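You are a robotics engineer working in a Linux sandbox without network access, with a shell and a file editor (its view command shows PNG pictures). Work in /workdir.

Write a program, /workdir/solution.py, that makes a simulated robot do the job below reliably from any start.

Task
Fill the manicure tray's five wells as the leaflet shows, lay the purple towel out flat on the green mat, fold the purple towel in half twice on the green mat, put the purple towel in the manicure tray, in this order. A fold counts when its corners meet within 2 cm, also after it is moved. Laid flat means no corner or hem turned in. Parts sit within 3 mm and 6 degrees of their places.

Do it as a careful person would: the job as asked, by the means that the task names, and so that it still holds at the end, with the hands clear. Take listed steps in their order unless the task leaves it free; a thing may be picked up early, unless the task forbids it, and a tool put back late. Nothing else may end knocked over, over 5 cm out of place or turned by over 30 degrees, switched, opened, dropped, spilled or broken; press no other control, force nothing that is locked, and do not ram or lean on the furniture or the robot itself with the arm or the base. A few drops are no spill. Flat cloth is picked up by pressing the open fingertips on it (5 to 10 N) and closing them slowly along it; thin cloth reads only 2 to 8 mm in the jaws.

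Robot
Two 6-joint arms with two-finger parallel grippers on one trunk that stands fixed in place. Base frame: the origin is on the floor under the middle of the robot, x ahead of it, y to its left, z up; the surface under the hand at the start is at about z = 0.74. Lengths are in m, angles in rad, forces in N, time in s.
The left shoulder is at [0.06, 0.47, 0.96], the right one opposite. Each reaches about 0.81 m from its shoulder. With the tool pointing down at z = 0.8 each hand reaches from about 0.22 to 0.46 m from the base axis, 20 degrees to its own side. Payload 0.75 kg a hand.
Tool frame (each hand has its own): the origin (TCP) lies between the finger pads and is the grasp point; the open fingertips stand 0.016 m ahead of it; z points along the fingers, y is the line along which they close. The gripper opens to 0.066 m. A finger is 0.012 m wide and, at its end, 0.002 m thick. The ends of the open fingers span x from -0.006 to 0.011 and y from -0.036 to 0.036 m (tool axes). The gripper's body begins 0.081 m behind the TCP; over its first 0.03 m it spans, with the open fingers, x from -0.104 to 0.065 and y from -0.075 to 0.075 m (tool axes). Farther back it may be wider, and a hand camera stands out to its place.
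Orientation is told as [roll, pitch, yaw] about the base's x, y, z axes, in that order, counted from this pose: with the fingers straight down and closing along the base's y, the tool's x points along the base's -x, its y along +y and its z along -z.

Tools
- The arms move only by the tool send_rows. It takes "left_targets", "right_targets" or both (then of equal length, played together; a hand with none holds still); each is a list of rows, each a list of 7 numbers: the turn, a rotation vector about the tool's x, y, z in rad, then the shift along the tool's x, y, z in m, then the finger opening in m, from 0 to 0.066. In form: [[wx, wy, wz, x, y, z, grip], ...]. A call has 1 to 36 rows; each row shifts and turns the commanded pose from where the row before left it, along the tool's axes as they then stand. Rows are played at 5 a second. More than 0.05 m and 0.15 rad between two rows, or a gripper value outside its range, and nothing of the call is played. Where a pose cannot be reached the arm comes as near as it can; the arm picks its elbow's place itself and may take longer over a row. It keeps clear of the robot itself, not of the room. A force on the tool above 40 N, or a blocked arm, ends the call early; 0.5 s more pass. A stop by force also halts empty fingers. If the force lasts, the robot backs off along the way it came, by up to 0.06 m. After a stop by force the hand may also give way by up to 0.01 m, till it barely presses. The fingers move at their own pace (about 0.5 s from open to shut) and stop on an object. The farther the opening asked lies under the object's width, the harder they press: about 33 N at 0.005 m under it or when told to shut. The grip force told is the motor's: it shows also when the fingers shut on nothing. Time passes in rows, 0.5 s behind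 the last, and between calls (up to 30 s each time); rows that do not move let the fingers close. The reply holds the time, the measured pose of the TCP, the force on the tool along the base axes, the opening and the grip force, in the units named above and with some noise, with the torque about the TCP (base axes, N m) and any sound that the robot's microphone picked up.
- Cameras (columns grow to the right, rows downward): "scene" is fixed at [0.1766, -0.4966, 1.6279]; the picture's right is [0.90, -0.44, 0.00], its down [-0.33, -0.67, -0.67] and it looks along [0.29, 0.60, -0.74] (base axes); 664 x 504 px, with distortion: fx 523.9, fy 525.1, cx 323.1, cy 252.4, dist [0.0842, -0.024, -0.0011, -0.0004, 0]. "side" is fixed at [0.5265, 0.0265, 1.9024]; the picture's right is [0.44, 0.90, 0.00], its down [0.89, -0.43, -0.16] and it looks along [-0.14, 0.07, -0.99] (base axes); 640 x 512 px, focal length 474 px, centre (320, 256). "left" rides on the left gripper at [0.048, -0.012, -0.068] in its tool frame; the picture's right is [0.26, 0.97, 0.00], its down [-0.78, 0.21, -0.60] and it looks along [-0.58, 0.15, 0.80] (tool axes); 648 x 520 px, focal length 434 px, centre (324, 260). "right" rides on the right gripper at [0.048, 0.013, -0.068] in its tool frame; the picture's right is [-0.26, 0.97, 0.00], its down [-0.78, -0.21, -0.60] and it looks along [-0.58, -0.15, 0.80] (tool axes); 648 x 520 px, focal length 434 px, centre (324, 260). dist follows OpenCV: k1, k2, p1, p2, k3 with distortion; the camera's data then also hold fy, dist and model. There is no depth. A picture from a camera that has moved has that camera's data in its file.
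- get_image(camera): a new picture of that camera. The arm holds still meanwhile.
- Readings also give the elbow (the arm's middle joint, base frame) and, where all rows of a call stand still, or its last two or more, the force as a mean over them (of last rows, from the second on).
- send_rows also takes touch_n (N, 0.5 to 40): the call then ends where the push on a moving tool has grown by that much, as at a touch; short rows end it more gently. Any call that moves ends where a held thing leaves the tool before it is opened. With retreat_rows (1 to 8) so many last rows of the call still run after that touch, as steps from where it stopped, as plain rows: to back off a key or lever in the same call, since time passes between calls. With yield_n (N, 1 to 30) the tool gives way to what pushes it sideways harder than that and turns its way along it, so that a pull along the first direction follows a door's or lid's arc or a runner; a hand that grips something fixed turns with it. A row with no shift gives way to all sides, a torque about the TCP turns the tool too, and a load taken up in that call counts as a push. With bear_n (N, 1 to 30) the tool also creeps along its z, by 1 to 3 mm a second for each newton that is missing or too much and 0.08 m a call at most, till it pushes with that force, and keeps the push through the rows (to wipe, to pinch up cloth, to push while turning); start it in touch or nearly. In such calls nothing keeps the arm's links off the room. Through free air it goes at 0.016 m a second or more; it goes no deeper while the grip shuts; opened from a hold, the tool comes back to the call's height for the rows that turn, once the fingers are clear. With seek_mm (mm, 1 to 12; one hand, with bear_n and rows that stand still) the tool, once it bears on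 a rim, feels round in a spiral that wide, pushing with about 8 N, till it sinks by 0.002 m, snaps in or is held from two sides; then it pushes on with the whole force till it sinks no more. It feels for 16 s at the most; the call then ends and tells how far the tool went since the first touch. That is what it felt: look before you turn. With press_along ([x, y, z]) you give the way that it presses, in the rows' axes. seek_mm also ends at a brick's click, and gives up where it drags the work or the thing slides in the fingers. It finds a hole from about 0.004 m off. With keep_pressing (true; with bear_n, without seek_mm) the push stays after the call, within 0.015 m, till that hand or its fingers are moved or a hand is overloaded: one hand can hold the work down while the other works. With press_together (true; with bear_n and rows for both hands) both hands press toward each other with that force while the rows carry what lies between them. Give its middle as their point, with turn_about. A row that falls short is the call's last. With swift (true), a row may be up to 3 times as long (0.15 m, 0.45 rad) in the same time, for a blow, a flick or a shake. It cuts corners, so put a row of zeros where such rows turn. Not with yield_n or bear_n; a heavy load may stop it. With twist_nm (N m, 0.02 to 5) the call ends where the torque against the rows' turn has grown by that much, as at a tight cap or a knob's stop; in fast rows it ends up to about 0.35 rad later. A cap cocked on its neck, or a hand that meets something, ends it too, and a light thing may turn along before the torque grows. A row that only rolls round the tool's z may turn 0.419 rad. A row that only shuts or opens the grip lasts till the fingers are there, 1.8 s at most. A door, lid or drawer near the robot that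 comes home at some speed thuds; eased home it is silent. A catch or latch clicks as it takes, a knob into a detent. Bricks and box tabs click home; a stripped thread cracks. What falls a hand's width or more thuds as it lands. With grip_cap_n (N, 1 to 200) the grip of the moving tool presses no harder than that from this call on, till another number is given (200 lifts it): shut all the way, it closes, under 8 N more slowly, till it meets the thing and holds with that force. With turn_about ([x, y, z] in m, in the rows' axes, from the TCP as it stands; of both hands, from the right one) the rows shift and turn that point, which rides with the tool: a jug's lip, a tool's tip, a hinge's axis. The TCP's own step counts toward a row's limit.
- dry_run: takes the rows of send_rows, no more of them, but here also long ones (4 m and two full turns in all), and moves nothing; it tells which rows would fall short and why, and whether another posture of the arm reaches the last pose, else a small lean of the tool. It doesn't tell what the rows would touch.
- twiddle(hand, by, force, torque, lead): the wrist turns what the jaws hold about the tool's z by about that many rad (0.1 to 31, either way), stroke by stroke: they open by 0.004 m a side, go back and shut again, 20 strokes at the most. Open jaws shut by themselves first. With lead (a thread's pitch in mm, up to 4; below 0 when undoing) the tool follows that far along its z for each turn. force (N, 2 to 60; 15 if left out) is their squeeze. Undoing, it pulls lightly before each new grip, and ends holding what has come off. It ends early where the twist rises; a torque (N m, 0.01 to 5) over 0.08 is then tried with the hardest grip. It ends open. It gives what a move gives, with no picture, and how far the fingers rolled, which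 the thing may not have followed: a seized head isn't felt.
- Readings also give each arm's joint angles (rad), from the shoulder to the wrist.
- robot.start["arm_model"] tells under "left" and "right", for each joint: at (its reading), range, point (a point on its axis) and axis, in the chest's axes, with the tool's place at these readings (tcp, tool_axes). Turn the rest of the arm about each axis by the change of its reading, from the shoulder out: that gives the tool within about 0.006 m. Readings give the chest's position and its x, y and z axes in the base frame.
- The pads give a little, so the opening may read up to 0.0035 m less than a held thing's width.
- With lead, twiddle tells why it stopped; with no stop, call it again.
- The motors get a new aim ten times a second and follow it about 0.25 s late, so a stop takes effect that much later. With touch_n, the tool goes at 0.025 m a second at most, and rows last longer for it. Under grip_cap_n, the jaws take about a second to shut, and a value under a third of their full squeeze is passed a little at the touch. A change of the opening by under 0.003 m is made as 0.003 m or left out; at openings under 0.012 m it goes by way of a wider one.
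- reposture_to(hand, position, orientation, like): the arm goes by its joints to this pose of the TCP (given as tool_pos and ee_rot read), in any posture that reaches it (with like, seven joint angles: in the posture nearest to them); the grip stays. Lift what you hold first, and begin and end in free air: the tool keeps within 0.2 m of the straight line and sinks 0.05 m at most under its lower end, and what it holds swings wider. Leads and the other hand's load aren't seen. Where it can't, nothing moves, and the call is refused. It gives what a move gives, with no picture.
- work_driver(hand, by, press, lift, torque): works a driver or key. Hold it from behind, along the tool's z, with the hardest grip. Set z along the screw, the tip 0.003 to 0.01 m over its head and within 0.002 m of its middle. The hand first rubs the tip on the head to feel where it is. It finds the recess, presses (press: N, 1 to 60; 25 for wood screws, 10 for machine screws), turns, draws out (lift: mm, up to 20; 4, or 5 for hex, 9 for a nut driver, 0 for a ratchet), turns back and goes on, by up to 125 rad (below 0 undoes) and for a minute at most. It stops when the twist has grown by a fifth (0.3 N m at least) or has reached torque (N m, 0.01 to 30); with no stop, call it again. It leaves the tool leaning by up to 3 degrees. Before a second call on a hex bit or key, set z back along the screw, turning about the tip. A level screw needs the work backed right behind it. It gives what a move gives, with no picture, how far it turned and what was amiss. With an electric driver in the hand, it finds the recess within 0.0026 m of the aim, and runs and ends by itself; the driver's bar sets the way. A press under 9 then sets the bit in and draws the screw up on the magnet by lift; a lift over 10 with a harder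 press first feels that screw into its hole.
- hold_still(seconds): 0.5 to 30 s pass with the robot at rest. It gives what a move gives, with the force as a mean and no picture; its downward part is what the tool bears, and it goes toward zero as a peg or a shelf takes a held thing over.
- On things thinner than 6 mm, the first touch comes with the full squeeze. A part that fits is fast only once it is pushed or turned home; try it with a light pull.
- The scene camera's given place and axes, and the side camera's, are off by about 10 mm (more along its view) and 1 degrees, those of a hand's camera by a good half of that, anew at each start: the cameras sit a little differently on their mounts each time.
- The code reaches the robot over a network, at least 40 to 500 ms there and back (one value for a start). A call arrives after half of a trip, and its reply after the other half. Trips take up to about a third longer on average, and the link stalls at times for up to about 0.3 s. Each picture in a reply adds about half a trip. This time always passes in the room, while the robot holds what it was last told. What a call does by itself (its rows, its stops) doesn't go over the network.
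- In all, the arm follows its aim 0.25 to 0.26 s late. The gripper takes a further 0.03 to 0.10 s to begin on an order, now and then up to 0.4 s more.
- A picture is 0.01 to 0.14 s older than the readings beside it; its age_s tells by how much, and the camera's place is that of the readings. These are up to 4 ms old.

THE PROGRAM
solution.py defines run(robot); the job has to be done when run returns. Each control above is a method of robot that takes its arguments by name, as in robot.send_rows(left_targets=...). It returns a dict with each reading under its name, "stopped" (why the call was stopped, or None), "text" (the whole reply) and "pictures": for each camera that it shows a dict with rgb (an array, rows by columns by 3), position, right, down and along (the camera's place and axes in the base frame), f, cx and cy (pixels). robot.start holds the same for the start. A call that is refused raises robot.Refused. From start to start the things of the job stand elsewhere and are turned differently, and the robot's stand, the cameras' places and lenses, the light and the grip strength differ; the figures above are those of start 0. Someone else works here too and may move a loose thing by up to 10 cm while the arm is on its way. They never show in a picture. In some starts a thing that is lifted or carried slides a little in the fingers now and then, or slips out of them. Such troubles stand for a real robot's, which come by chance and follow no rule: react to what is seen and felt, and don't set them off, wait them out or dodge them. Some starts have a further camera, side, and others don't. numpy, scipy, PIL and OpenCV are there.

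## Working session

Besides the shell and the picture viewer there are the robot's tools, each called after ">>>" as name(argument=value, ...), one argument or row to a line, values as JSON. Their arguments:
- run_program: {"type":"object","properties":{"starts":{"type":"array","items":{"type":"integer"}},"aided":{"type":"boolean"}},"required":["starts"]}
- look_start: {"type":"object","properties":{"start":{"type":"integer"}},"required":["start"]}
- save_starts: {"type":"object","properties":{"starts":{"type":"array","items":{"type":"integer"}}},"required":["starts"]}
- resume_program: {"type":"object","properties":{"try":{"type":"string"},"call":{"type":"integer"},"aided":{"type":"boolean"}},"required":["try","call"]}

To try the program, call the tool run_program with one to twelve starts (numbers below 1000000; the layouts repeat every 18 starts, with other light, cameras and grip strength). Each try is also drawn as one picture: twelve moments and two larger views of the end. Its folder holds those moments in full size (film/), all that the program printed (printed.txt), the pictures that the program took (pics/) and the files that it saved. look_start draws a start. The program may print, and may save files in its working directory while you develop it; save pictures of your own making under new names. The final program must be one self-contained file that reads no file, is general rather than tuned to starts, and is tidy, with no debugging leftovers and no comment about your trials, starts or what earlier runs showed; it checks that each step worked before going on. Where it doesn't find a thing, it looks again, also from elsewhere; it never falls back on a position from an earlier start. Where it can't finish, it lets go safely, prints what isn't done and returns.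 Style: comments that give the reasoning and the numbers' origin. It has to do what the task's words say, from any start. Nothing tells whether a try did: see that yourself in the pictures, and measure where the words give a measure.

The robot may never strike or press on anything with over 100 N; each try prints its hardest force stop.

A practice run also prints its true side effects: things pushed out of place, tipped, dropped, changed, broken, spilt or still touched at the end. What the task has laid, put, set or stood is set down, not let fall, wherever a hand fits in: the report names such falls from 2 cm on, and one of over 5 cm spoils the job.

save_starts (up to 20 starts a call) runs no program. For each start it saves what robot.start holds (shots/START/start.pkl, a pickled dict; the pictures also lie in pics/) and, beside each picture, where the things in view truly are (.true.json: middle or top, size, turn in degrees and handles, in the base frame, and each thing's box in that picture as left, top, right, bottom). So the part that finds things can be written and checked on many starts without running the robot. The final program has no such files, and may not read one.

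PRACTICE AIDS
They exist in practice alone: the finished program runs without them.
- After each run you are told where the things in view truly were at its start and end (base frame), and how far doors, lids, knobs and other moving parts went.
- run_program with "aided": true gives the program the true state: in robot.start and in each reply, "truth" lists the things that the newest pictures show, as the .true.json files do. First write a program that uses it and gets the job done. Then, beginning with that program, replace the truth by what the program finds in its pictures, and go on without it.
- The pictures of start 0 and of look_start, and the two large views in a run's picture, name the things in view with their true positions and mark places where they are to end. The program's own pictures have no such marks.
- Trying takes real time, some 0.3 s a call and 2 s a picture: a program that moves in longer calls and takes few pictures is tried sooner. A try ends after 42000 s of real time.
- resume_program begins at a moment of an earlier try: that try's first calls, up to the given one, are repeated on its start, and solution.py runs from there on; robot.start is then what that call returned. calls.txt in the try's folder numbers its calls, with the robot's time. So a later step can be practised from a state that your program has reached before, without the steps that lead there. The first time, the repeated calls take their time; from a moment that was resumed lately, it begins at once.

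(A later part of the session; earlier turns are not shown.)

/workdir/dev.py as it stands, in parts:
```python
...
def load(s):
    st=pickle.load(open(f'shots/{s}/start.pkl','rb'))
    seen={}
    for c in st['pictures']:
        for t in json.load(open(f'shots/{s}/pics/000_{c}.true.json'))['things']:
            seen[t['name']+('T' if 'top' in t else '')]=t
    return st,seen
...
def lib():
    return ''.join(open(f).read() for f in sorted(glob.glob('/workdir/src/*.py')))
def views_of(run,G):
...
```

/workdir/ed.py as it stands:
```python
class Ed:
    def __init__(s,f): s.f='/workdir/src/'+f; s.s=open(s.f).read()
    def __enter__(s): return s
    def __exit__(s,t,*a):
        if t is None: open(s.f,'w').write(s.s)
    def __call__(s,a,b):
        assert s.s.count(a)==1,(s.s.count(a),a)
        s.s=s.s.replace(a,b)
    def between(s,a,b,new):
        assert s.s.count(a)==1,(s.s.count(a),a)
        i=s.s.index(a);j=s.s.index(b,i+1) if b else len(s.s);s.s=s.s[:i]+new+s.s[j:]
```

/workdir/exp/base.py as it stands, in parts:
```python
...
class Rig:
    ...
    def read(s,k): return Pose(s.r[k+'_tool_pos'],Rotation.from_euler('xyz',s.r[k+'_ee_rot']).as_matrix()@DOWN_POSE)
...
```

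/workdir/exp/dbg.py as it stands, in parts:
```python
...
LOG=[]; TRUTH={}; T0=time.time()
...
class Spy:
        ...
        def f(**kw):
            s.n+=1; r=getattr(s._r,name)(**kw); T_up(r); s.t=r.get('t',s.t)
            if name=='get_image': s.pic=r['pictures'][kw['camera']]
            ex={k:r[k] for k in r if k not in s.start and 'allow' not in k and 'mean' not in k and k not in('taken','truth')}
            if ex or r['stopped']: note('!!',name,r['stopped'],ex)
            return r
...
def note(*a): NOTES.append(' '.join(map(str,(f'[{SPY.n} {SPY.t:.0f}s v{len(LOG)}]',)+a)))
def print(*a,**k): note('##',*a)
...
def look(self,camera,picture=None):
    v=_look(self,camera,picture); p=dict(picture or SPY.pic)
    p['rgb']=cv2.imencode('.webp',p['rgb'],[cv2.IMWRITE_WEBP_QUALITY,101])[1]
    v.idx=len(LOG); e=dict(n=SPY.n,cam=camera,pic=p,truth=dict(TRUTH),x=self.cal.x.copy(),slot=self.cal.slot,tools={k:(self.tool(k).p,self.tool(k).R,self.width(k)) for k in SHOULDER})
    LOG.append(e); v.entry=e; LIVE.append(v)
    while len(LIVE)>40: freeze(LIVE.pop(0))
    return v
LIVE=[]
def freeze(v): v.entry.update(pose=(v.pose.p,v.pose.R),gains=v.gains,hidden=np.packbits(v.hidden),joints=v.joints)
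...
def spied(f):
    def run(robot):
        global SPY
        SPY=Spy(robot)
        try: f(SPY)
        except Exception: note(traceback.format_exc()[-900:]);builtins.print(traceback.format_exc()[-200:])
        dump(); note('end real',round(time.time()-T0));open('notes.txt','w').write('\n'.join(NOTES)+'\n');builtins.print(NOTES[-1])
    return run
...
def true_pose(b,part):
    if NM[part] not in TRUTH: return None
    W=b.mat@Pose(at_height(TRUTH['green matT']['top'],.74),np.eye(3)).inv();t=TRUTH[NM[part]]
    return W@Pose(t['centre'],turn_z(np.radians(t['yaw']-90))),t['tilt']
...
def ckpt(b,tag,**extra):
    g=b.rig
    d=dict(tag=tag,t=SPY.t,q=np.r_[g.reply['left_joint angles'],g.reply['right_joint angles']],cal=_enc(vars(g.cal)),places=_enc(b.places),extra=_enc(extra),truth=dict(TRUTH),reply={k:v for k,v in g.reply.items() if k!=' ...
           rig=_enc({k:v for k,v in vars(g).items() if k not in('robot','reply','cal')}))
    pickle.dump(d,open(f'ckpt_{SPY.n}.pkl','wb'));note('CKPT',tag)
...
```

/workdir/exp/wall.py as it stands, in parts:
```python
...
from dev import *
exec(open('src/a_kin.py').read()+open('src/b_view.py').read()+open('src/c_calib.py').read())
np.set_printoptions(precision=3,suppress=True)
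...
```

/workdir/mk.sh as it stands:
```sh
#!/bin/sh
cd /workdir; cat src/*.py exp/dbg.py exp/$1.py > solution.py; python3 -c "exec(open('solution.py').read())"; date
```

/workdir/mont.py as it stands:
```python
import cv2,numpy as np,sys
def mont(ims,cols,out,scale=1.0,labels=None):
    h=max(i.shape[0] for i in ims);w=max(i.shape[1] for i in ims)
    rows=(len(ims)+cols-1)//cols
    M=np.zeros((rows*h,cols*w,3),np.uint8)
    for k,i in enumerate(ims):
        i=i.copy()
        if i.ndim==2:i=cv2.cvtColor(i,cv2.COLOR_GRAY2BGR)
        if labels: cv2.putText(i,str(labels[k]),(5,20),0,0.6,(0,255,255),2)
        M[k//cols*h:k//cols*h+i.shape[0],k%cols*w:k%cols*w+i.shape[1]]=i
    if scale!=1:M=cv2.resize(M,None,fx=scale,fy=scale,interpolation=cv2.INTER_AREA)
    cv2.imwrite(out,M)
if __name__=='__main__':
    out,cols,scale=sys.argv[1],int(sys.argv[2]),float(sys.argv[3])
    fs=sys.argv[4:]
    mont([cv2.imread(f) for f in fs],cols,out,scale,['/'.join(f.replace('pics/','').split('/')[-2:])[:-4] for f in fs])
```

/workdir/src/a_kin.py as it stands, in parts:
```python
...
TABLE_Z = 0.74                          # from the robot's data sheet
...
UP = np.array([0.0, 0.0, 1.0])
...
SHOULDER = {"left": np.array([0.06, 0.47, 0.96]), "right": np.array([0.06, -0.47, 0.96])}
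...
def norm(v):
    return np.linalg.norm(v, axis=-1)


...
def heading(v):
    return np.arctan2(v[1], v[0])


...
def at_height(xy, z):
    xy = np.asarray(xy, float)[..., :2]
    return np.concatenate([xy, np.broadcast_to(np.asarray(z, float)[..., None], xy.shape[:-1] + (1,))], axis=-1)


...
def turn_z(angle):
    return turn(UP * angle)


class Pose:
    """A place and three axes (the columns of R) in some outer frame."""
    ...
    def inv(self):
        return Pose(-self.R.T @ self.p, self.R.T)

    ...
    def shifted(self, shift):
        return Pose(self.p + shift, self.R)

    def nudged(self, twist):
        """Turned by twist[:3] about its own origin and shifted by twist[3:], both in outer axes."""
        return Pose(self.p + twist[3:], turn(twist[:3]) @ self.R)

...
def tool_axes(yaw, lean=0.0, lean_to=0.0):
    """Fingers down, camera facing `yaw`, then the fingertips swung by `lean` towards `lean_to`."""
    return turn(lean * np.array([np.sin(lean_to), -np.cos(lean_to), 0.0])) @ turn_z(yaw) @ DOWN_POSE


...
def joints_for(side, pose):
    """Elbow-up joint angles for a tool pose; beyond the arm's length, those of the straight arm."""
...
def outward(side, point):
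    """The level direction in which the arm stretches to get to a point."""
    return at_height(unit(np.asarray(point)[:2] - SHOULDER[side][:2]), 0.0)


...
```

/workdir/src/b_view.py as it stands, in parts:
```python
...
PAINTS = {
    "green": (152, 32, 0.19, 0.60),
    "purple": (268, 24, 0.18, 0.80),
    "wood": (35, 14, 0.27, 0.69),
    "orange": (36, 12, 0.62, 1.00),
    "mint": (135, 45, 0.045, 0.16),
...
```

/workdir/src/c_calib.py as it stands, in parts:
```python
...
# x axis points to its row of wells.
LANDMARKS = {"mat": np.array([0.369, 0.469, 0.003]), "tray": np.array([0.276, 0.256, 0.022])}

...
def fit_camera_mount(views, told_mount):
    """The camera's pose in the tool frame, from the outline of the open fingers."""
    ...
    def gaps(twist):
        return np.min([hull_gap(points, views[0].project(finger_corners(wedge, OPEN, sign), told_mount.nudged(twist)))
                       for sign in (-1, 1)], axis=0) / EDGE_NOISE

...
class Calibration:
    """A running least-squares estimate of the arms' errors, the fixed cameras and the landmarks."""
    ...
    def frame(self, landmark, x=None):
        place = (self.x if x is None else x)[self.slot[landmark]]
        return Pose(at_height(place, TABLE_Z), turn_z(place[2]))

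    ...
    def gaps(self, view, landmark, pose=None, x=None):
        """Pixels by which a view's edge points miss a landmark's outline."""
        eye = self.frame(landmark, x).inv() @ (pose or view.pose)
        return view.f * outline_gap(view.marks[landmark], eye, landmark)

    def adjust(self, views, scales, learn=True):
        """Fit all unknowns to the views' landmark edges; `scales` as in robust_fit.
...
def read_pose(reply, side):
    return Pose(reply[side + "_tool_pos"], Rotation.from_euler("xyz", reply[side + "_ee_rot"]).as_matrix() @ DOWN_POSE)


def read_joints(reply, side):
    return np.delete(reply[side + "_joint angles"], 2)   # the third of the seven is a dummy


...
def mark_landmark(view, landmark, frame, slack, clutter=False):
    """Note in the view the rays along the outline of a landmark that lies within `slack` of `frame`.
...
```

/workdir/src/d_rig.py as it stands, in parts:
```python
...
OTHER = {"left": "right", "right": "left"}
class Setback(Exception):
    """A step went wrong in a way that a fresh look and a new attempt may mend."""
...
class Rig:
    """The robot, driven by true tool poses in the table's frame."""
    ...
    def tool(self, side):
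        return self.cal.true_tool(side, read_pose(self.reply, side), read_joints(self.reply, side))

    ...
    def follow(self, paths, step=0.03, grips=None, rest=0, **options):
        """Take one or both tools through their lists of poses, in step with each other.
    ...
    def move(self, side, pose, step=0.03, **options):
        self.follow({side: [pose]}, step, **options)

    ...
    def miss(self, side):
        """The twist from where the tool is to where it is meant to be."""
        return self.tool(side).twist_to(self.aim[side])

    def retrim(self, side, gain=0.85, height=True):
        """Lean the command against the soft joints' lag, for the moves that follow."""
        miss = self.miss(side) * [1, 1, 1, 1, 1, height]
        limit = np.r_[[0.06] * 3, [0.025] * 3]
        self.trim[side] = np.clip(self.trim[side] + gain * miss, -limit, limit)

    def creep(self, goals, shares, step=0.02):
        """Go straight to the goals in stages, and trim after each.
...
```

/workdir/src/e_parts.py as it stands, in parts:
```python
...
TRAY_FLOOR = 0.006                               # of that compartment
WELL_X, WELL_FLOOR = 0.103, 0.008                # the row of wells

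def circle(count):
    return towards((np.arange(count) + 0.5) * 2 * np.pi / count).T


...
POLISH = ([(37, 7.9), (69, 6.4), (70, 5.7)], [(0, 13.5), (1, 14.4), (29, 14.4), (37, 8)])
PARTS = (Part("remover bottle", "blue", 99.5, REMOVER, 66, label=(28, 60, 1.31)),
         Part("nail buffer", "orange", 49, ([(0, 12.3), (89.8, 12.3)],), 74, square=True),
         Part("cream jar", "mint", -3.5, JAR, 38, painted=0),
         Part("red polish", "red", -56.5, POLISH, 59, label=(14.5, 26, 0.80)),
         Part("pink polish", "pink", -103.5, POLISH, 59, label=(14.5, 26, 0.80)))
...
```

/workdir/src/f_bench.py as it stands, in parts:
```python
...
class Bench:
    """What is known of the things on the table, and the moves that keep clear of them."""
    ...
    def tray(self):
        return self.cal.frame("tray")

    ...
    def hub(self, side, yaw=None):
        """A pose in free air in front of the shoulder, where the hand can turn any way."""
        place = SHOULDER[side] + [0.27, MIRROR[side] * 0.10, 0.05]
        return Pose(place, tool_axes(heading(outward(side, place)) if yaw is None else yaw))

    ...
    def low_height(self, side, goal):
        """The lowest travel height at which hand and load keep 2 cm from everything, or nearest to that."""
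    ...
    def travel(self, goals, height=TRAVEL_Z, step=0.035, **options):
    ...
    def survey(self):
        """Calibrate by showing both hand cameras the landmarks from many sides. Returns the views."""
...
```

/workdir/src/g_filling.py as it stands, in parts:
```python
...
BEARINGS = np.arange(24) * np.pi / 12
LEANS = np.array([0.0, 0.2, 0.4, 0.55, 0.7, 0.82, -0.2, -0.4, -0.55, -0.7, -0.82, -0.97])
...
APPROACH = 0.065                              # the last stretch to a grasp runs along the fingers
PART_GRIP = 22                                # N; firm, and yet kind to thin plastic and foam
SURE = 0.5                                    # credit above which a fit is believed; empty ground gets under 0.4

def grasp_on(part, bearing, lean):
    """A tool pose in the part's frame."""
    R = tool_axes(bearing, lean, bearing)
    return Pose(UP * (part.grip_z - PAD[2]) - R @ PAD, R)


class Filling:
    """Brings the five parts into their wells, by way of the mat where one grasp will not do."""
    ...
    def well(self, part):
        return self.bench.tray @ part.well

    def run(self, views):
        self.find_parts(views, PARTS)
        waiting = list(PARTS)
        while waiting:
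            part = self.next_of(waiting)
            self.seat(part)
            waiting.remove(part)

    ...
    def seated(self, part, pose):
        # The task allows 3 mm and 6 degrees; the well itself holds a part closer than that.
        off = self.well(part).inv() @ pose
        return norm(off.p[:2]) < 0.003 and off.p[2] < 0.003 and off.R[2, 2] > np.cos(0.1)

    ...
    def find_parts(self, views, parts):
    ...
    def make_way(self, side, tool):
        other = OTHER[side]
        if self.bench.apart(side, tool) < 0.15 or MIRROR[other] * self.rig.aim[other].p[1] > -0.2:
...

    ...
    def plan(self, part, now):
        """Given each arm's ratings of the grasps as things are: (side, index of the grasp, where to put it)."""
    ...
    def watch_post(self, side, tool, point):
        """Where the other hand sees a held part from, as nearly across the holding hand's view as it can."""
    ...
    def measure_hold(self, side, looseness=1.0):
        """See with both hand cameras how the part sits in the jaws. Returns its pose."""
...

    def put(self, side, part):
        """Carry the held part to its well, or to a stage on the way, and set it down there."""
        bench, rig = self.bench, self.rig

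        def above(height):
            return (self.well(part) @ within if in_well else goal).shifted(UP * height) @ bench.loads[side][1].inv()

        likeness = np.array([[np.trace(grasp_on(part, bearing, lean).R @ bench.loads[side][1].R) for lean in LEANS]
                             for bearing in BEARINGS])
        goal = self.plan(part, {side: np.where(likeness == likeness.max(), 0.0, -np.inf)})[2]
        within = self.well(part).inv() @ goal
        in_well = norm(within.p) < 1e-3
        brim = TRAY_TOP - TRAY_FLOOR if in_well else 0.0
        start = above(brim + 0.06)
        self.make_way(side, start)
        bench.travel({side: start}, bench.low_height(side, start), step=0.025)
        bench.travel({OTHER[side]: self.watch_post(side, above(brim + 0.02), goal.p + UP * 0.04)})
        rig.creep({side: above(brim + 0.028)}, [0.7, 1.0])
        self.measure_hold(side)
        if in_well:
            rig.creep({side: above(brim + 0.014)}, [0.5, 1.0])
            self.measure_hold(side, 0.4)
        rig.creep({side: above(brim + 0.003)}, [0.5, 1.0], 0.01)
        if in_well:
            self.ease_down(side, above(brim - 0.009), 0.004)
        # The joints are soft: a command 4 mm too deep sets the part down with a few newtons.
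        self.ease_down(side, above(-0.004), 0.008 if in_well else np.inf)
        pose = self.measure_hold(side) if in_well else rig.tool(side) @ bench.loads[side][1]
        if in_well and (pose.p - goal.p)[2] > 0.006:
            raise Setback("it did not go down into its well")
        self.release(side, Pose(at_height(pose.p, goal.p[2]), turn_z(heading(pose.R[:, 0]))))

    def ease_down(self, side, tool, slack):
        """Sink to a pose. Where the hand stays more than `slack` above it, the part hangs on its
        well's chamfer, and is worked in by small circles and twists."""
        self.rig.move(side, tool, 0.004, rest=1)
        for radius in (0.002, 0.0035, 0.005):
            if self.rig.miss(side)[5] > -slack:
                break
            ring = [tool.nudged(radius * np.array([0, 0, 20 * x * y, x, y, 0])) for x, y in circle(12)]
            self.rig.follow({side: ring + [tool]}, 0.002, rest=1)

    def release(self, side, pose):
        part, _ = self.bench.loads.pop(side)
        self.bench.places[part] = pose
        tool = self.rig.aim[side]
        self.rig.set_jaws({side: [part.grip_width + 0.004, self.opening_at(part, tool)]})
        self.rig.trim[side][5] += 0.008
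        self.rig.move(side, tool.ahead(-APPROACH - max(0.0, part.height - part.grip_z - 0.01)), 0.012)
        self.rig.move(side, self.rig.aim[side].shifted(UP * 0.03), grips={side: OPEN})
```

```bash
cd /workdir && cat > exp/e5.py <<'E'
@spied
def run(robot):
    g=Rig(robot);k='left'
    g.cal.reading_for=lambda s,p:p
    def st(tag):
        lag=(read_joints(g.reply,k)-joints_for(k,g.command[k]))*1000
        lag2=(joints_for(k,read_pose(g.reply,k))-joints_for(k,g.command[k]))*1000
        note(tag,lag2,'xyz',(read_pose(g.reply,k).p-g.command[k].p)*1000,'q',(joints_for(k,read_pose(g.reply,k))-q0)[[1,2,4]]*1000)
    for P in (Pose([.74,.55,.87],tool_axes(0.3,.8,0.3)),):
        q0=joints_for(k,P)
        for d,n,step in ((.006,7,.01),(.006,7,.002),(.0015,14,.002)):
            g.move(k,P.shifted(UP*.09));g.move(k,P.shifted(UP*.045),.02);st('start')
            for i in range(n):
                g.move(k,g.aim[k].shifted(-UP*d),step);st(f'{d} {step}')
                if i==3:
                    for w in (1,4): g.reply=robot.hold_still(seconds=w);st('wait')
        for dv in ([0,1,0],[0,-1,0],[-1,0,0],[1,0,0]):
            for i in range(6): g.move(k,g.aim[k].shifted(np.array(dv)*.001),.002);st(dv)
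E
./mk.sh e5
```

```text
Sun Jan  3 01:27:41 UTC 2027
```

>>> run_program(
  starts=[8],
  aided=true,
)

```text
start 8: the program ran to its end; ended at 81 s after 64 calls; force stops 0; side effects: none; picture: runs/009_start8/film.png
truly, at the start (base frame, m): manicure tray middle [0.641, 0.512, 0.751], turned 1.0 degrees; red polish bottle middle [0.309, 0.426, 0.775], turned -141.0 degrees; remover bottle middle [0.4, 0.485, 0.789], turned 57.0 degrees; cuticle cream jar middle [0.356, 0.607, 0.76], turned -96.0 degrees; pink polish bottle middle [0.438, -0.35, 0.775], turned -33.0 degrees; nail buffer block middle [0.412, -0.275, 0.785], turned 165.0 degrees; purple towel middle [0.606, -0.237, 0.762], its own corners [[0.493, -0.161, 0.743], [0.558, -0.281, 0.743], [0.679, -0.343, 0.743], [0.673, -0.09, 0.748]], 29% lying open; green mat top [0.511, 0.12, 0.743], turned 90.0 degrees; manicure tray top [0.61, 0.511, 0.746], turned 91.0 degrees
truly, at the end (base frame, m): manicure tray middle [0.641, 0.512, 0.751], turned 1.0 degrees; red polish bottle middle [0.309, 0.426, 0.775], turned -141.0 degrees; remover bottle middle [0.4, 0.485, 0.789], turned 57.0 degrees; cuticle cream jar middle [0.356, 0.607, 0.76], turned -96.0 degrees; pink polish bottle middle [0.438, -0.35, 0.775], turned -33.0 degrees; nail buffer block middle [0.412, -0.275, 0.785], turned 165.0 degrees; purple towel middle [0.606, -0.237, 0.762], its own corners [[0.493, -0.161, 0.743], [0.558, -0.281, 0.743], [0.679, -0.343, 0.743], [0.673, -0.09, 0.748]], 29% lying open; green mat top [0.511, 0.12, 0.743], turned 90.0 degrees; manicure tray top [0.61, 0.511, 0.746], turned 91.0 degrees
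[64 81s v0] end real 53
```

```bash
cd /workdir && sed 's/^\[[^]]*\]//; s/  */ /g' runs/009_start8/notes.txt
```

```text
 start [ 1.2 0.1 -4.2 17.3 6.6 -4.7] xyz [ 0. -2.2 0.3] q [-58.3 -50.2 104.8]
 miss [13.1 -4.3 -0.6 -0.3 1.9 0.4]
 0.006 0.01 [ 0.4 3. -8.1 21.7 9. -10.7] xyz [ 0.3 -1.9 -0.4] q [-48.7 -46.2 93.2]
 miss [12.5 -2.4 -0.6 0. 2. -1.4]
 0.006 0.01 [ 0.7 -1.3 -5.3 21.1 8.6 -10.4] xyz [ 0. -2. 1.4] q [-45.9 -36. 79.1]
 miss [12.5 -2.4 -0.6 -1. 1.9 -0.6]
 0.006 0.01 [ 0.6 3.7 -12. 22.8 10.1 -12.3] xyz [ 1. -1.9 0.6] q [-33.4 -35.9 67.2]
 miss [13.1 -2.1 -1.8 -0.3 1.9 -0.5]
 0.006 0.01 [ 0.7 0.9 -6.4 21. 7.5 -9. ] xyz [ 0.3 -1.9 0.5] q [-28.5 -24.1 51.4]
 wait [ -0.2 0.6 -5.5 26.3 5.6 -15.6] xyz [ 0.3 -1.9 0.4] q [-28.8 -23.1 49.5]
 wait [ -0.2 0.6 -5.5 26.3 5.6 -15.6] xyz [ 0.3 -1.9 0.4] q [-28.8 -23.1 49.5]
 miss [13.8 -1.9 0.9 -0.1 2. -1.7]
 0.006 0.01 [ -0. -2.1 -4.9 28.2 7.5 -17.6] xyz [ 0.1 -2. 1.7] q [-23.4 -16.9 38.6]
 miss [12.5 -2.3 -2.6 0.4 1.9 -0.1]
 0.006 0.01 [ 0.9 -1.3 -0.8 17.8 4.7 -5.7] xyz [-0.4 -1.9 0.1] q [-14.4 -7.5 23.1]
 miss [13.1 -2.1 -1.8 -0.6 2. -0.6]
 0.006 0.01 [ 0.9 1.7 -8.3 23.6 8.3 -11.7] xyz [ 0.6 -2. 0.6] q [ -2.8 -10.4 14.4]
 start [ 1. 2.5 -11. 25.3 11.7 -13.7] xyz [ 0.6 -2.6 0.7] q [-55.9 -57. 109.8]
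 miss [13.1 -4.3 0.4 -0.3 2.3 0.5]
 0.006 0.002 [ 0.9 2.8 -7.5 22.2 8.4 -11.4] xyz [ 0.3 -2.3 -0.5] q [-48.8 -45.6 92.6]
 miss [12.2 -1.4 -1.6 -0.2 1.9 -1. ]
 0.006 0.002 [ 0.8 -0.3 -5.4 18.3 7.1 -7. ] xyz [ 0.2 -1.9 1. ] q [-44.8 -36.1 77.6]
 miss [12.8 -1.2 -0.8 -0.1 2.1 -1. ]
 0.006 0.002 [ 0.8 -1. -4. 20.3 6. -8.8] xyz [ 0.1 -2.1 1. ] q [-38.1 -27.9 63. ]
 miss [13.4 -5.2 -1.6 0. 2.1 1.1]
 0.006 0.002 [ 0.9 2.9 -6.1 21.6 8.2 -9.7] xyz [ 0. -2.1 -1.1] q [-26.5 -23.7 52.1]
 wait [ 0.9 2.9 -6.1 21.6 8.2 -9.7] xyz [ 0. -2.1 -1.1] q [-26.5 -23.7 52.1]
 wait [ 0.9 3. -6. 21.5 8. -9.5] xyz [ 0. -2.1 -1.2] q [-26.4 -23.6 51.9]
 miss [12.5 -2.3 -1.6 0.1 1.9 -0.5]
 0.006 0.002 [ 0.7 -0.7 -3.3 20.2 6.2 -8.8] xyz [-0.1 -1.9 0.5] q [-22.1 -15.2 37.2]
 miss [12.5 -2.3 -1.6 0.2 2. -0.5]
 0.006 0.002 [ 0.9 -1.2 -2.3 20.3 5.7 -8.9] xyz [-0.2 -2. 0.5] q [-14.3 -9.1 24.1]
 miss [13.8 -1.9 -1.1 0.8 1.8 -1. ]
 0.006 0.002 [ -0. -4.6 2.3 23.8 3.4 -11.8] xyz [-0.8 -1.8 1. ] q [-9. 0.2 9.5]
 start [ 1.2 -4.3 4.8 18.1 1.6 -5.4] xyz [-1. -2.6 0.1] q [-62.8 -41.2 99.7]
 miss [13.1 -4.3 0.4 1.1 2.6 1.9]
 0.0015 0.002 [ 1.2 -1.5 5.5 17. 0.3 -5.3] xyz [-1.1 -2.6 -1.9] q [-58.3 -38.4 94.9]
 miss [13.1 -2.1 1.2 0.8 2.5 0.4]
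 0.0015 0.002 [ 0.9 -2.9 4. 19.2 0.8 -7.9] xyz [-0.8 -2.5 -0.4] q [-58. -38. 91.9]
 miss [12.5 -2.4 -0.6 1.2 2.3 -0.7]
 0.0015 0.002 [ 1.1 -5.5 5. 16.8 3. -5.3] xyz [-1.2 -2.3 0.7] q [-58.9 -35. 90.6]
 miss [12.5 -2.4 -0.6 1. 2.3 0. ]
 0.0015 0.002 [ 1.1 -3.9 4.4 16.4 2. -4.8] xyz [-1. -2.3 -0. ] q [-55.5 -33.7 86.2]
 wait [ 1.1 -3.9 4.4 16.4 2. -4.8] xyz [-1. -2.3 -0. ] q [-55.5 -33.7 86.2]
 wait [ 1.1 -3.9 4.4 16.4 2. -4.8] xyz [-1. -2.3 -0. ] q [-55.5 -33.7 86.2]
 miss [12.5 -2.4 -0.6 1. 2.3 -0.8]
 0.0015 0.002 [ 1.1 -4.8 3.4 17.5 3.9 -6.1] xyz [-1. -2.3 0.8] q [-54.7 -32.8 84.6]
 miss [12.5 -2.4 -0.6 1.3 2.2 -1.1]
 0.0015 0.002 [ 0.9 -6.4 5.3 17.7 3.4 -6.4] xyz [-1.3 -2.2 1.1] q [-54.5 -29. 80.7]
 miss [13.4 -5.2 -1.6 1.7 2.3 1.6]
 0.0015 0.002 [ 1.1 -3.5 7.8 16. 1.4 -3.2] xyz [-1.7 -2.3 -1.6] q [-49.9 -24.7 75.3]
 miss [12.5 -2.3 -2.6 0.9 2. 0.5]
 0.0015 0.002 [ 1.1 -2.5 3.6 14. 2. -1.4] xyz [-0.9 -2. -0.5] q [-47.1 -27.2 72.5]
 miss [13.1 -2.1 0.2 1.1 2.4 -0.2]
 0.0015 0.002 [ 0.9 -4.7 5.4 18.9 1.3 -7.2] xyz [-1.1 -2.4 0.2] q [-47.5 -23.6 68.4]
 miss [13.1 -2.1 0.2 1.2 2.3 -0.5]
 0.0015 0.002 [ 0.7 -5.5 5.8 19.5 1.6 -8. ] xyz [-1.2 -2.3 0.5] q [-46.4 -21.5 65.3]
 miss [13.4 -5.2 -2.6 1.2 2.1 1.2]
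 0.0015 0.002 [ 1. -1.7 3.1 16.8 4.4 -3.9] xyz [-1.2 -2.1 -1.2] q [-40.7 -22.5 64.8]
 miss [13.4 -5.2 -1.6 1.6 2.2 1.6]
 0.0015 0.002 [ 0.9 -3. 6.9 17. 1.6 -4.4] xyz [-1.6 -2.2 -1.6] q [-40.1 -17. 58.7]
 miss [13.1 -4.2 -2.6 1.6 2.1 0.2]
 0.0015 0.002 [ 1. -5. 6.3 16.2 3.5 -3.4] xyz [-1.6 -2.1 -0.2] q [-40.2 -16. 57.2]
 miss [13.1 -2.1 -1.8 1.6 3.1 0.3]
 0.0015 0.002 [ 2.6 -6.1 9.7 12.8 -0.4 1.1] xyz [-1.6 -3.1 -0.3] q [-39.4 -11. 50. ]
 miss [13.1 -2.1 -0.8 1.4 4.2 0.6]
 [0, 1, 0] [ 4.4 -5.3 9.3 11.5 -0.5 2.8] xyz [-1.4 -4.2 -0.6] q [-38.3 -12. 49.6]
 miss [13.4 -5.2 1.4 1.3 5.2 2.7]
 [0, 1, 0] [ 5.7 -1.6 8. 13.3 -0.3 0.4] xyz [-1.3 -5.2 -2.7] q [-34.3 -13.8 49.5]
 miss [13.4 -5.2 1.4 1.7 5.7 2.8]
 [0, 1, 0] [ 6.5 -3.2 11.5 11.1 -1.7 3.2] xyz [-1.7 -5.7 -2.8] q [-35.6 -10.9 47.7]
 miss [14. -7.1 1.4 1.6 5.3 2.9]
 [0, 1, 0] [ 5.7 -1.9 8.3 15.1 1.6 -1.2] xyz [-1.6 -5.3 -2.9] q [-34. -14.7 50.7]
 miss [14. -7.1 1.4 2.2 4.4 3.1]
 [0, 1, 0] [ 3.9 -3.8 12.6 16. -1.2 -2.9] xyz [-2.2 -4.4 -3.1] q [-35.6 -10.9 47.6]
 miss [14. -7.1 1.4 2.2 5.3 3.1]
 [0, 1, 0] [ 5.6 -4.1 13.2 13.7 -0.9 0.4] xyz [-2.2 -5.3 -3.1] q [-35.5 -11. 47.6]
 miss [14. -7.1 1.4 2.1 4.3 3. ]
 [0, -1, 0] [ 3.8 -3.5 11.7 16.6 -0.6 -3.6] xyz [-2.1 -4.3 -3. ] q [-35.3 -11.9 48.2]
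 miss [14. -7.1 1.4 2.1 3.2 3.2]
 [0, -1, 0] [ 1.8 -2.9 11.3 19.3 -1.4 -7.3] xyz [-2.1 -3.2 -3.2] q [-35. -11.7 47.7]
 miss [13.4 -5.2 -2.6 2.2 2. 3.1]
 [0, -1, 0] [ 0.7 -3.3 12.7 12.9 -3.3 0.5] xyz [-2.2 -2. -3.1] q [-35.7 -9.7 46.1]
 miss [14. -7.1 -0.6 2.4 2. 3.8]
 [0, -1, 0] [ 0. -2.7 13. 17.8 -3.2 -5.4] xyz [-2.4 -2. -3.8] q [-35.4 -8.8 46.5]
 miss [14. -7.1 -0.6 2.1 2.5 3.7]
 [0, -1, 0] [ 1. -1.7 10.9 17.2 -1.8 -4.4] xyz [-2.1 -2.5 -3.7] q [-34.7 -10.4 48.3]
 miss [14. -7.1 0.4 1.9 2.5 3.8]
 [0, -1, 0] [ 0.8 -0.9 9.7 19. -1.9 -7. ] xyz [-1.9 -2.5 -3.8] q [-34.2 -11.1 48.6]
 miss [13.3 -9.4 -1. 1.7 2.6 4.7]
 [-1, 0, 0] [ 1.6 2.2 5.9 16.6 1.6 -4.4] xyz [-1.7 -2.6 -4.7] q [-35.2 -7.1 48.6]
 miss [ 14.2 -12.3 -1. 1.6 2.6 7. ]
 [-1, 0, 0] [ 1.4 6.7 3.8 18.3 1.9 -5.6] xyz [-1.6 -2.6 -7. ] q [-34.6 -1.6 45.4]
 miss [ 14.4 -17.5 -0.5 2.3 2.8 10.5]
 [-1, 0, 0] [ 1.6 10.6 6.4 18. 0.7 -5.5] xyz [ -2.3 -2.8 -10.5] q [-34.8 8.6 40.8]
 miss [ 14.3 -19.6 -1.2 2.1 2.7 12.3]
 [-1, 0, 0] [ 1.7 14.8 3.7 17. 1.4 -4.4] xyz [ -2.1 -2.7 -12.3] q [-34.5 13.5 38.1]
 miss [ 14.4 -24.8 -0.6 2.5 2.9 15.5]
 [-1, 0, 0] [ 1.9 19.5 3.6 17.7 1.9 -5.6] xyz [ -2.5 -2.9 -15.5] q [-33.7 20.8 35.3]
 miss [ 13.7 -27.2 -0.1 2.6 2.9 17.7]
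 [-1, 0, 0] [ 2. 23.1 3.6 16.3 0.5 -5.1] xyz [ -2.6 -2.9 -17.7] q [-34.1 28.2 30.6]
 miss [ 13.7 -27.2 -0.1 3.6 2.9 17.7]
 [1, 0, 0] [ 1.8 19.2 11. 14.1 -2.8 -2.7] xyz [ -3.6 -2.9 -17.7] q [-34.1 28.2 30.6]
 miss [ 13.7 -27.2 -0.1 4.7 3. 17.7]
 [1, 0, 0] [ 1.9 14.8 19.3 11.5 -6.4 0.3] xyz [ -4.7 -3. -17.7] q [-34.5 29. 30.3]
 miss [ 14.7 -25.8 -0.6 4.9 3.1 15.9]
 [1, 0, 0] [ 1.9 10.9 20.8 13.1 -5.4 -0.1] xyz [ -4.9 -3.1 -15.9] q [-34.4 23. 34.8]
 miss [ 15.5 -23.4 -1.2 4.6 3.2 13.8]
 [1, 0, 0] [ 2. 8.2 19.5 14.6 -3.6 -0.5] xyz [ -4.6 -3.2 -13.8] q [-33.1 14.1 40. ]
 miss [ 14.7 -18.5 -0.5 4.4 2.8 10.6]
 [1, 0, 0] [ 1.3 2.7 21.3 14.9 -5.1 -1.9] xyz [ -4.4 -2.8 -10.6] q [-34.7 8.2 41.9]
 miss [ 15.2 -10.9 0.4 3.3 2.8 6.4]
 [1, 0, 0] [ 0.9 -1.7 18.3 18. -5.7 -4.6] xyz [-3.3 -2.8 -6.4] q [-35. -2.4 44.8]
 end real 53
```

```bash
cd /workdir && cat > exp/t6.py <<'E'
from dev import *
G={};exec(lib(),G);globals().update({k:v for k,v in G.items() if k[:2]!='__'})
np.set_printoptions(precision=1,suppress=True,linewidth=200)
for r in ['008_start0','008_start1','008_start8','008_start12','008_start16','007_start9','007_start3']:
    V=views_of(r,G);out={}
    for i,e in enumerate(V.log):
        if 'fit' in e:
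            p=PARTS[e['fit'][0]];x=e['x'][e['slot']['tray']];w=Pose([x[0],x[1],.74],turn_z(x[2]))@p.well
            d=e['fit'][1]-w.p
            if norm(d)<.005 and e['tools']['left'][2]>.06: out[e['fit'][0]]=(i,d*1000)
    print(r,round(np.degrees(x[2])),*[f'{k}:v{v[0]}{v[1]}' for k,v in sorted(out.items())])
E
python3 - < exp/t6.py; rm -f v/m.png; T=1 python3 show.py 2 1.3 008_8 30 31 32 55
```

```text
008_start0 1 0:v44[0.1 0.  0.4] 1:v62[0.2 0.5 0. ] 2:v74[2.2 0.4 2.4] 3:v92[-0.3  0.6 -0.2] 4:v110[ 0.4  0.8 -0.4]
008_start1 -87 0:v37[0.9 0.2 0.2] 1:v55[ 2.8 -0.3 -0.7] 2:v67[-2.  -0.8  3. ] 3:v79[ 1.1  0.5 -0.9] 4:v97[ 0.2  0.2 -0.4]
008_start8 1 0:v55[-1.3  0.5  0.3] 1:v73[-1.3  0.6  0.9] 2:v85[-0.2  0.8  2.4] 3:v97[-0.7  0.5  0.4] 4:v115[-1.  -0.2  0.1]
008_start12 93 0:v37[-1.4 -1.3  0.4] 1:v85[ 0.2  0.1 -2.5] 2:v97[ 0.3 -0.6  2.6] 3:v129[ 1.3  0.1 -0.7] 4:v116[-1.3 -0.9  0.5]
008_start16 -15 0:v37[0.  0.5 0.6] 1:v55[-0.1  1.1  0.4] 2:v77[-0.2  0.8  3.1] 3:v89[-0.1  0.7 -0.5] 4:v108[ 0.4  0.5 -0.2]
007_start9 89 0:v37[-0.5 -1.1  0.8] 1:v77[ 0.8 -0.1 -0.8] 2:v53[-1.9 -1.3  2.8]
007_start3 0 0:v43[0.7 0.1 0.4] 3:v8[ 4.3 -0.1 -1.9]
```

View /workdir/v/m.png

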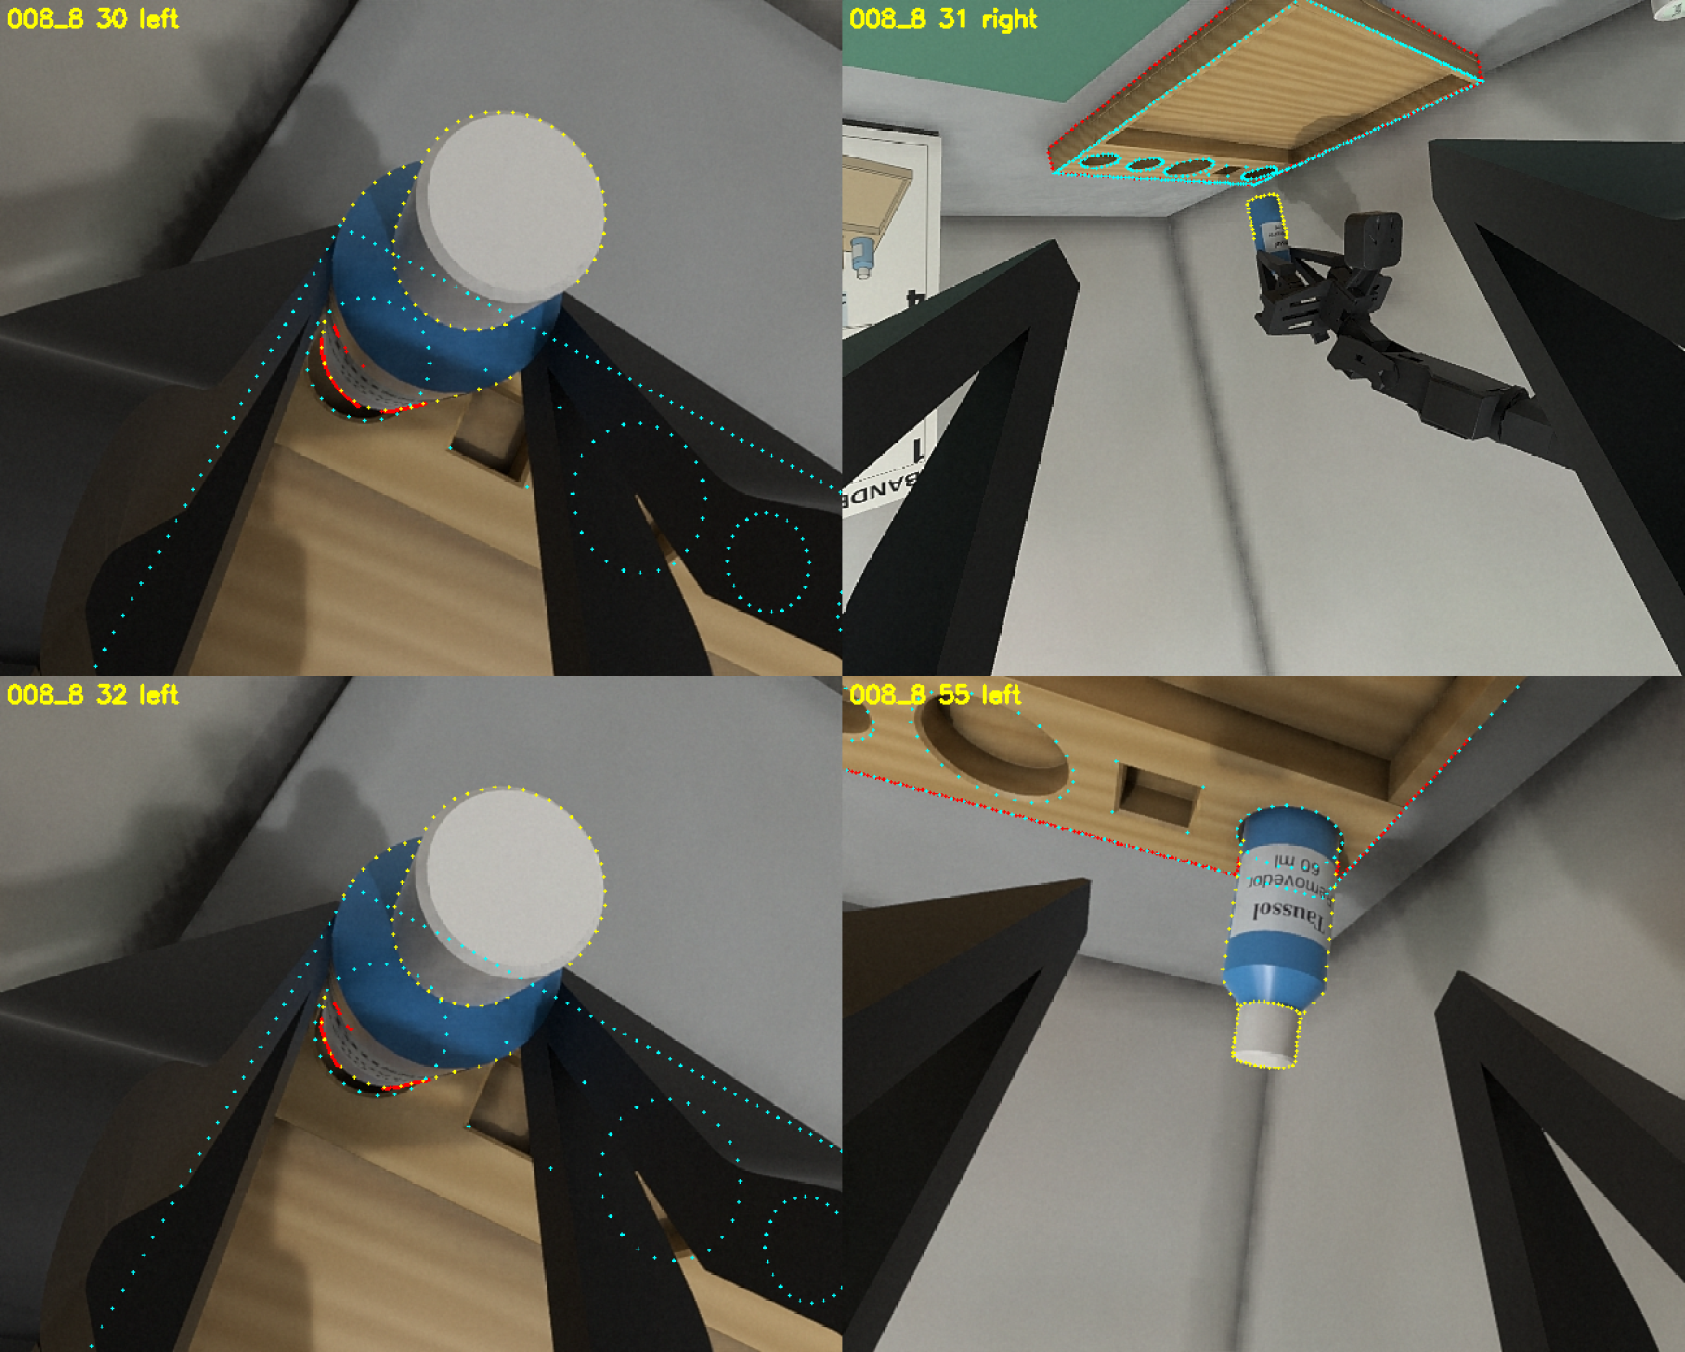

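```bash
cd /workdir && python3 - <<'E'
from ed import Ed
with Ed('b_view.py') as r:
    r('''        self.hue, self.sat, self.value = cv2.split(cv2.cvtColor(self.rgb, cv2.COLOR_RGB2HSV))
''','')
    r.between('    def paint(self, name):','    def pixel_size','''    @property
    def sat(self):
        return cv2.cvtColor(self.rgb, cv2.COLOR_RGB2HSV)[..., 1]

    @property
    def value(self):
        return cv2.cvtColor(self.rgb, cv2.COLOR_RGB2HSV)[..., 2]

    def paint(self, name):
        if name not in self.paints:
            middle, spread, low, high = PAINTS[name]
            hue, sat, value = cv2.split(cv2.cvtColor(self.rgb, cv2.COLOR_RGB2HSV))
            # The hue of nearly black pixels is noise, hence the bound on the chroma.
            self.paints[name] = ((np.abs(np.abs(hue - middle) - 180) > 180 - spread) & (sat > low) & (sat <= high)
                                 & (sat * value > min(0.045, 0.4 * low)))
        return self.paints[name]

''')
    r('''        self.marks = {}   ''','''        self.paints = {}                           # the masks worked out so far
        self.marks = {}   ''')
E
grep -n "\.hue" src/*.py; cat > exp/t7.py <<'E'
from dev import *
G={};exec(lib(),G);globals().update({k:v for k,v in G.items() if k[:2]!='__'})
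np.set_printoptions(precision=1,suppress=True,linewidth=200)
import copy
res={}
base={k:v.copy() for k,v in LANDMARKS.items()}
for s in [0,1,8,12,16]:
    V=views_of(f'008_start{s}',G);st,T=load(s);cal=Calibration(st)
    vs=[V[i] for i in range(len(st['pictures']),len(st['pictures'])+18+2*(len(st['pictures'])-2))]
    vs=[v for v in vs if np.median(v.value)<.93]
    for k in SHOULDER: cal.mount[k]=fit_camera_mount([v for v in vs if v.camera==k],cal.told_mount[k])
    x=V.log[28]['x']
    for l in LANDMARKS:
        LANDMARKS[l][:]=base[l];cal.put(l,x[cal.slot[l]])
        for v in vs: mark_landmark(v,l,cal.frame(l),.03)
    for d in [(0,0,0,0,0,0),(-1,-1,0,0,0,0),(1,1,0,0,0,0),(1,0,0,0,0,0),(0,0,-1,0,0,0),(0,0,0,-1,0,0),(0,0,0,0,-1,0),(0,0,0,0,0,1),(0,0,0,0,0,-1),(-1,-1,0,-1,-1,0),(-1,-1,0,-2,-2,1)]:
        LANDMARKS['mat'][:]=base['mat']+np.array(d[:3])/1000;LANDMARKS['tray'][:]=base['tray']+np.array(d[3:])/1000
        c=copy.deepcopy(cal);c.adjust(vs,[80,40,15,8,5,3,2,1.5,1.5])
        g=np.concatenate([c.gaps(v,l) for v in vs for l in v.marks])
        e=(c.frame('mat').inv()@c.frame('tray')).p[:2]-np.subtract(T['manicure tray']['centre'],T['green matT']['top'])[:2]
        res.setdefault(d,[]).append(np.r_[100*np.mean(np.minimum(g**2,2)),e*1000])
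for d,r in res.items(): print(d,np.round(np.mean(r,0),2).tolist(),np.array(r)[:,1:].ravel())
E
time python3 - < exp/t7.py
```

```text
(0, 0, 0, 0, 0, 0) [7.38, 0.8, 0.52] [1.1 0.5 0.5 0.6 1.4 0.3 0.5 0.7 0.5 0.4]
(-1, -1, 0, 0, 0, 0) [8.34, 0.78, -0.03] [ 1.2  0.   0.6  0.1  1.3 -0.3  0.2  0.2  0.6 -0.1]
(1, 1, 0, 0, 0, 0) [7.14, 0.83, 1.07] [1.1 1.1 0.5 1.1 1.6 0.9 0.7 1.3 0.4 1. ]
(1, 0, 0, 0, 0, 0) [7.83, 0.81, 0.57] [1.  0.6 0.4 0.7 1.6 0.4 0.7 0.8 0.4 0.5]
(0, 0, -1, 0, 0, 0) [7.06, 0.44, 0.4] [ 0.8  0.4  0.2  0.5  1.1  0.2 -0.1  0.6  0.2  0.3]
(0, 0, 0, -1, 0, 0) [7.86, 0.73, 0.3] [1.  0.5 0.4 0.1 1.3 0.2 0.5 0.3 0.4 0.4]
(0, 0, 0, 0, -1, 0) [7.1, 0.63, 0.22] [ 1.   0.1  0.3  0.6  1.4 -0.1  0.3  0.7  0.2 -0. ]
(0, 0, 0, 0, 0, 1) [9.33, 0.58, 0.73] [0.9 0.7 0.4 0.8 1.2 0.5 0.1 0.9 0.3 0.7]
(0, 0, 0, 0, 0, -1) [6.89, 1.03, 0.3] [1.3 0.4 0.7 0.4 1.7 0.1 0.8 0.5 0.7 0.2]
(-1, -1, 0, -1, -1, 0) [7.11, 0.53, -0.55] [ 0.9 -0.5  0.3 -0.5  1.1 -0.8  0.1 -0.3  0.2 -0.6]
(-1, -1, 0, -2, -2, 1) [8.0, 0.07, -0.87] [ 0.6 -0.8 -0.1 -0.8  0.6 -1.1 -0.4 -0.7 -0.3 -1. ]
real	0m31.981s
user	0m32.360s
sys	0m0.748s
```

```bash
cd /workdir && python3 - <<'E'
from ed import Ed
with Ed('c_calib.py') as r:
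    r('''np.array([0.369, 0.469, 0.003]), "tray": np.array([0.276, 0.256, 0.022])}''','''np.array([0.369, 0.469, 0.0022]), "tray": np.array([0.275, 0.255, 0.0217])}''')
with Ed('e_parts.py') as r:
    r('0.103, 0.008 ','0.1027, 0.008')
    r('"blue", 99.5','"blue", 99.8');r('"orange", 49,','"orange", 49.3,');r('"mint", -3.5','"mint", -3.2');r('-56.5','-56.2');r('-103.5','-103.2')
with Ed('d_rig.py') as r:
    r('''    def retrim(self, side, gain=0.85, height=True):''','''    def retrim(self, side, gain=0.85):''')
    r('''        miss = self.miss(side) * [1, 1, 1, 1, 1, height]
''','')
    r('gain * miss,','gain * self.miss(side),')
with Ed('g_filling.py') as r:
    r('''        return norm(off.p[:2]) < 0.003 and off.p[2] < 0.003 and off.R[2, 2] > np.cos(0.1)''',
      '''        return norm(off.p[:2]) < 0.004 and off.p[2] < 0.006 and off.R[2, 2] > np.cos(0.1)''')
    r('''        # The task allows 3 mm and 6 degrees; the well itself holds a part closer than that.
''','''        # A part that is down in its well is held within 1 mm by it; one on the brim stands 14 mm
        # higher or leans. The bounds lie in between, with room for the error of the fit.
''')
    r('''SURE = 0.5 ''','''# Where to aim, try after try, in mm outward from the arm and to its left. A part that misses its
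# well is pushed outward by the yielding arm, so the first try is a little on the near side.
AIMS = np.array([(-0.5, 0), (-2, 0), (1, 0), (-0.7, 1.5), (-0.7, -1.5), (-3.3, 0), (-0.5, 0)]) / 1000
SURE = 0.5 ''')
    r.between('    def put(self, side, part):','    def release','''    def put(self, side, part):
        """Carry the held part to its well, or to a stage on the way, and set it down there."""
        bench = self.bench
        held = bench.loads[side][1]
        likeness = np.array([[np.trace(grasp_on(part, bearing, lean).R @ held.R) for lean in LEANS]
                             for bearing in BEARINGS])
        goal = self.plan(part, {side: np.where(likeness == likeness.max(), 0.0, -np.inf)})[2]
        in_tray = bench.tray.inv() @ goal
        in_well = norm(in_tray.p - part.well.p) < 1e-3
        start = self.holding_at(side, goal, 0.09)
        self.make_way(side, start)
        bench.travel({side: start}, bench.low_height(side, start), step=0.025)
        bench.travel({OTHER[side]: self.watch_post(side, self.holding_at(side, goal, 0.035), goal.p + UP * 0.05)})
        if in_well:
            pose = self.insert(side, in_tray)
        else:
            self.rig.creep({side: self.holding_at(side, goal, 0.03)}, [0.6, 1.0])
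            self.measure_hold(side)
            self.rig.creep({side: self.holding_at(side, goal, 0.012)}, [1.0])
            self.rig.move(side, self.holding_at(side, goal, -SET_DOWN), 0.004, rest=1)
            pose = self.rig.tool(side) @ bench.loads[side][1]
        self.release(side, Pose(at_height(pose.p, goal.p[2]), turn_z(heading(pose.R[:, 0]))))

    def holding_at(self, side, goal, height):
        """The tool pose that has the held part this high above a goal."""
        return goal.shifted(UP * height) @ self.bench.loads[side][1].inv()

    def insert(self, side, in_tray):
        """Lower the held part into its well; where it hangs on the brim, rise and aim a little aside."""
        rig = self.rig

        def above(height):
            goal = self.bench.tray @ in_tray
            aside = turn_z(heading(outward(side, goal.p))) @ at_height(aim, 0.0)
            return self.holding_at(side, goal.shifted(aside), height)

        for aim in AIMS:
            rig.move(side, above(0.085), 0.015)
            # Stages are long and the last trim is gentle, since a joint that turns back lags anew.
            rig.creep({side: above(0.05)}, [0.55, 1.0])
            self.measure_hold(side)
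            rig.move(side, above(0.032), 0.015)
            rig.retrim(side, 0.6)
            self.measure_hold(side, 0.4)
            rig.move(side, above(0.006), 0.004, rest=1)
            if rig.miss(side)[5] < -0.003:   # a few small circles and twists work it off the chamfer
                ring = [above(0.005).nudged(0.003 * np.array([0, 0, 20 * x * y, x, y, 0])) for x, y in circle(12)]
                rig.follow({side: ring + [above(0.005)]}, 0.002, rest=1)
            rig.move(side, above(-SET_DOWN), 0.004, rest=1)
            if rig.miss(side)[5] > -SET_DOWN - 0.007:
                pose = self.measure_hold(side)
                if pose.p[2] < TABLE_Z + WELL_FLOOR + 0.008:
                    return pose
        raise Setback("it did not go down into its well")

''')
    r('''PART_GRIP = 22 ''','''SET_DOWN = 0.004                              # a command this much too deep presses with 2 to 3 N
PART_GRIP = 22 ''')
s=open('exp/dbg.py').read()
s=s.replace('''    LOG.append(e); v.entry=e; LIVE.append(v)
    while len(LIVE)>40: freeze(LIVE.pop(0))
''','''    LOG.append(e); v.entry=e; LIVE.add(v)
''').replace('LIVE=[]\n','import weakref\nLIVE=weakref.WeakSet()\ncv2.setNumThreads(1)\nView.__del__=lambda v:hasattr(v,"entry") and freeze(v)\n')
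s=s.replace("cv2.imencode('.webp',p['rgb'],[cv2.IMWRITE_WEBP_QUALITY,101])","cv2.imencode('.png',p['rgb'])")
s=s.replace("note('end real',round(time.time()-T0))","note('end real',round(time.time()-T0),'cpu',round(time.process_time()),'MB',__import__('resource').getrusage(0).ru_maxrss//1000)")
open('exp/dbg.py','w').write(s)
E
cat > exp/e4.py <<'E'
@spied
def run(robot):
    rig=Rig(robot);b=Bench(rig);f=Filling(b);f.find_parts(b.survey(),PARTS)
    f.run()
    b.travel({k:b.hub(k) for k in SHOULDER})
    ckpt(b,'filled')
E
sed -i 's/    def run(self, views):/    def run(self):/; /^        self.find_parts(views, PARTS)$/d' src/g_filling.py; ./mk.sh e4
```

```text
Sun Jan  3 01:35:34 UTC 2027
```

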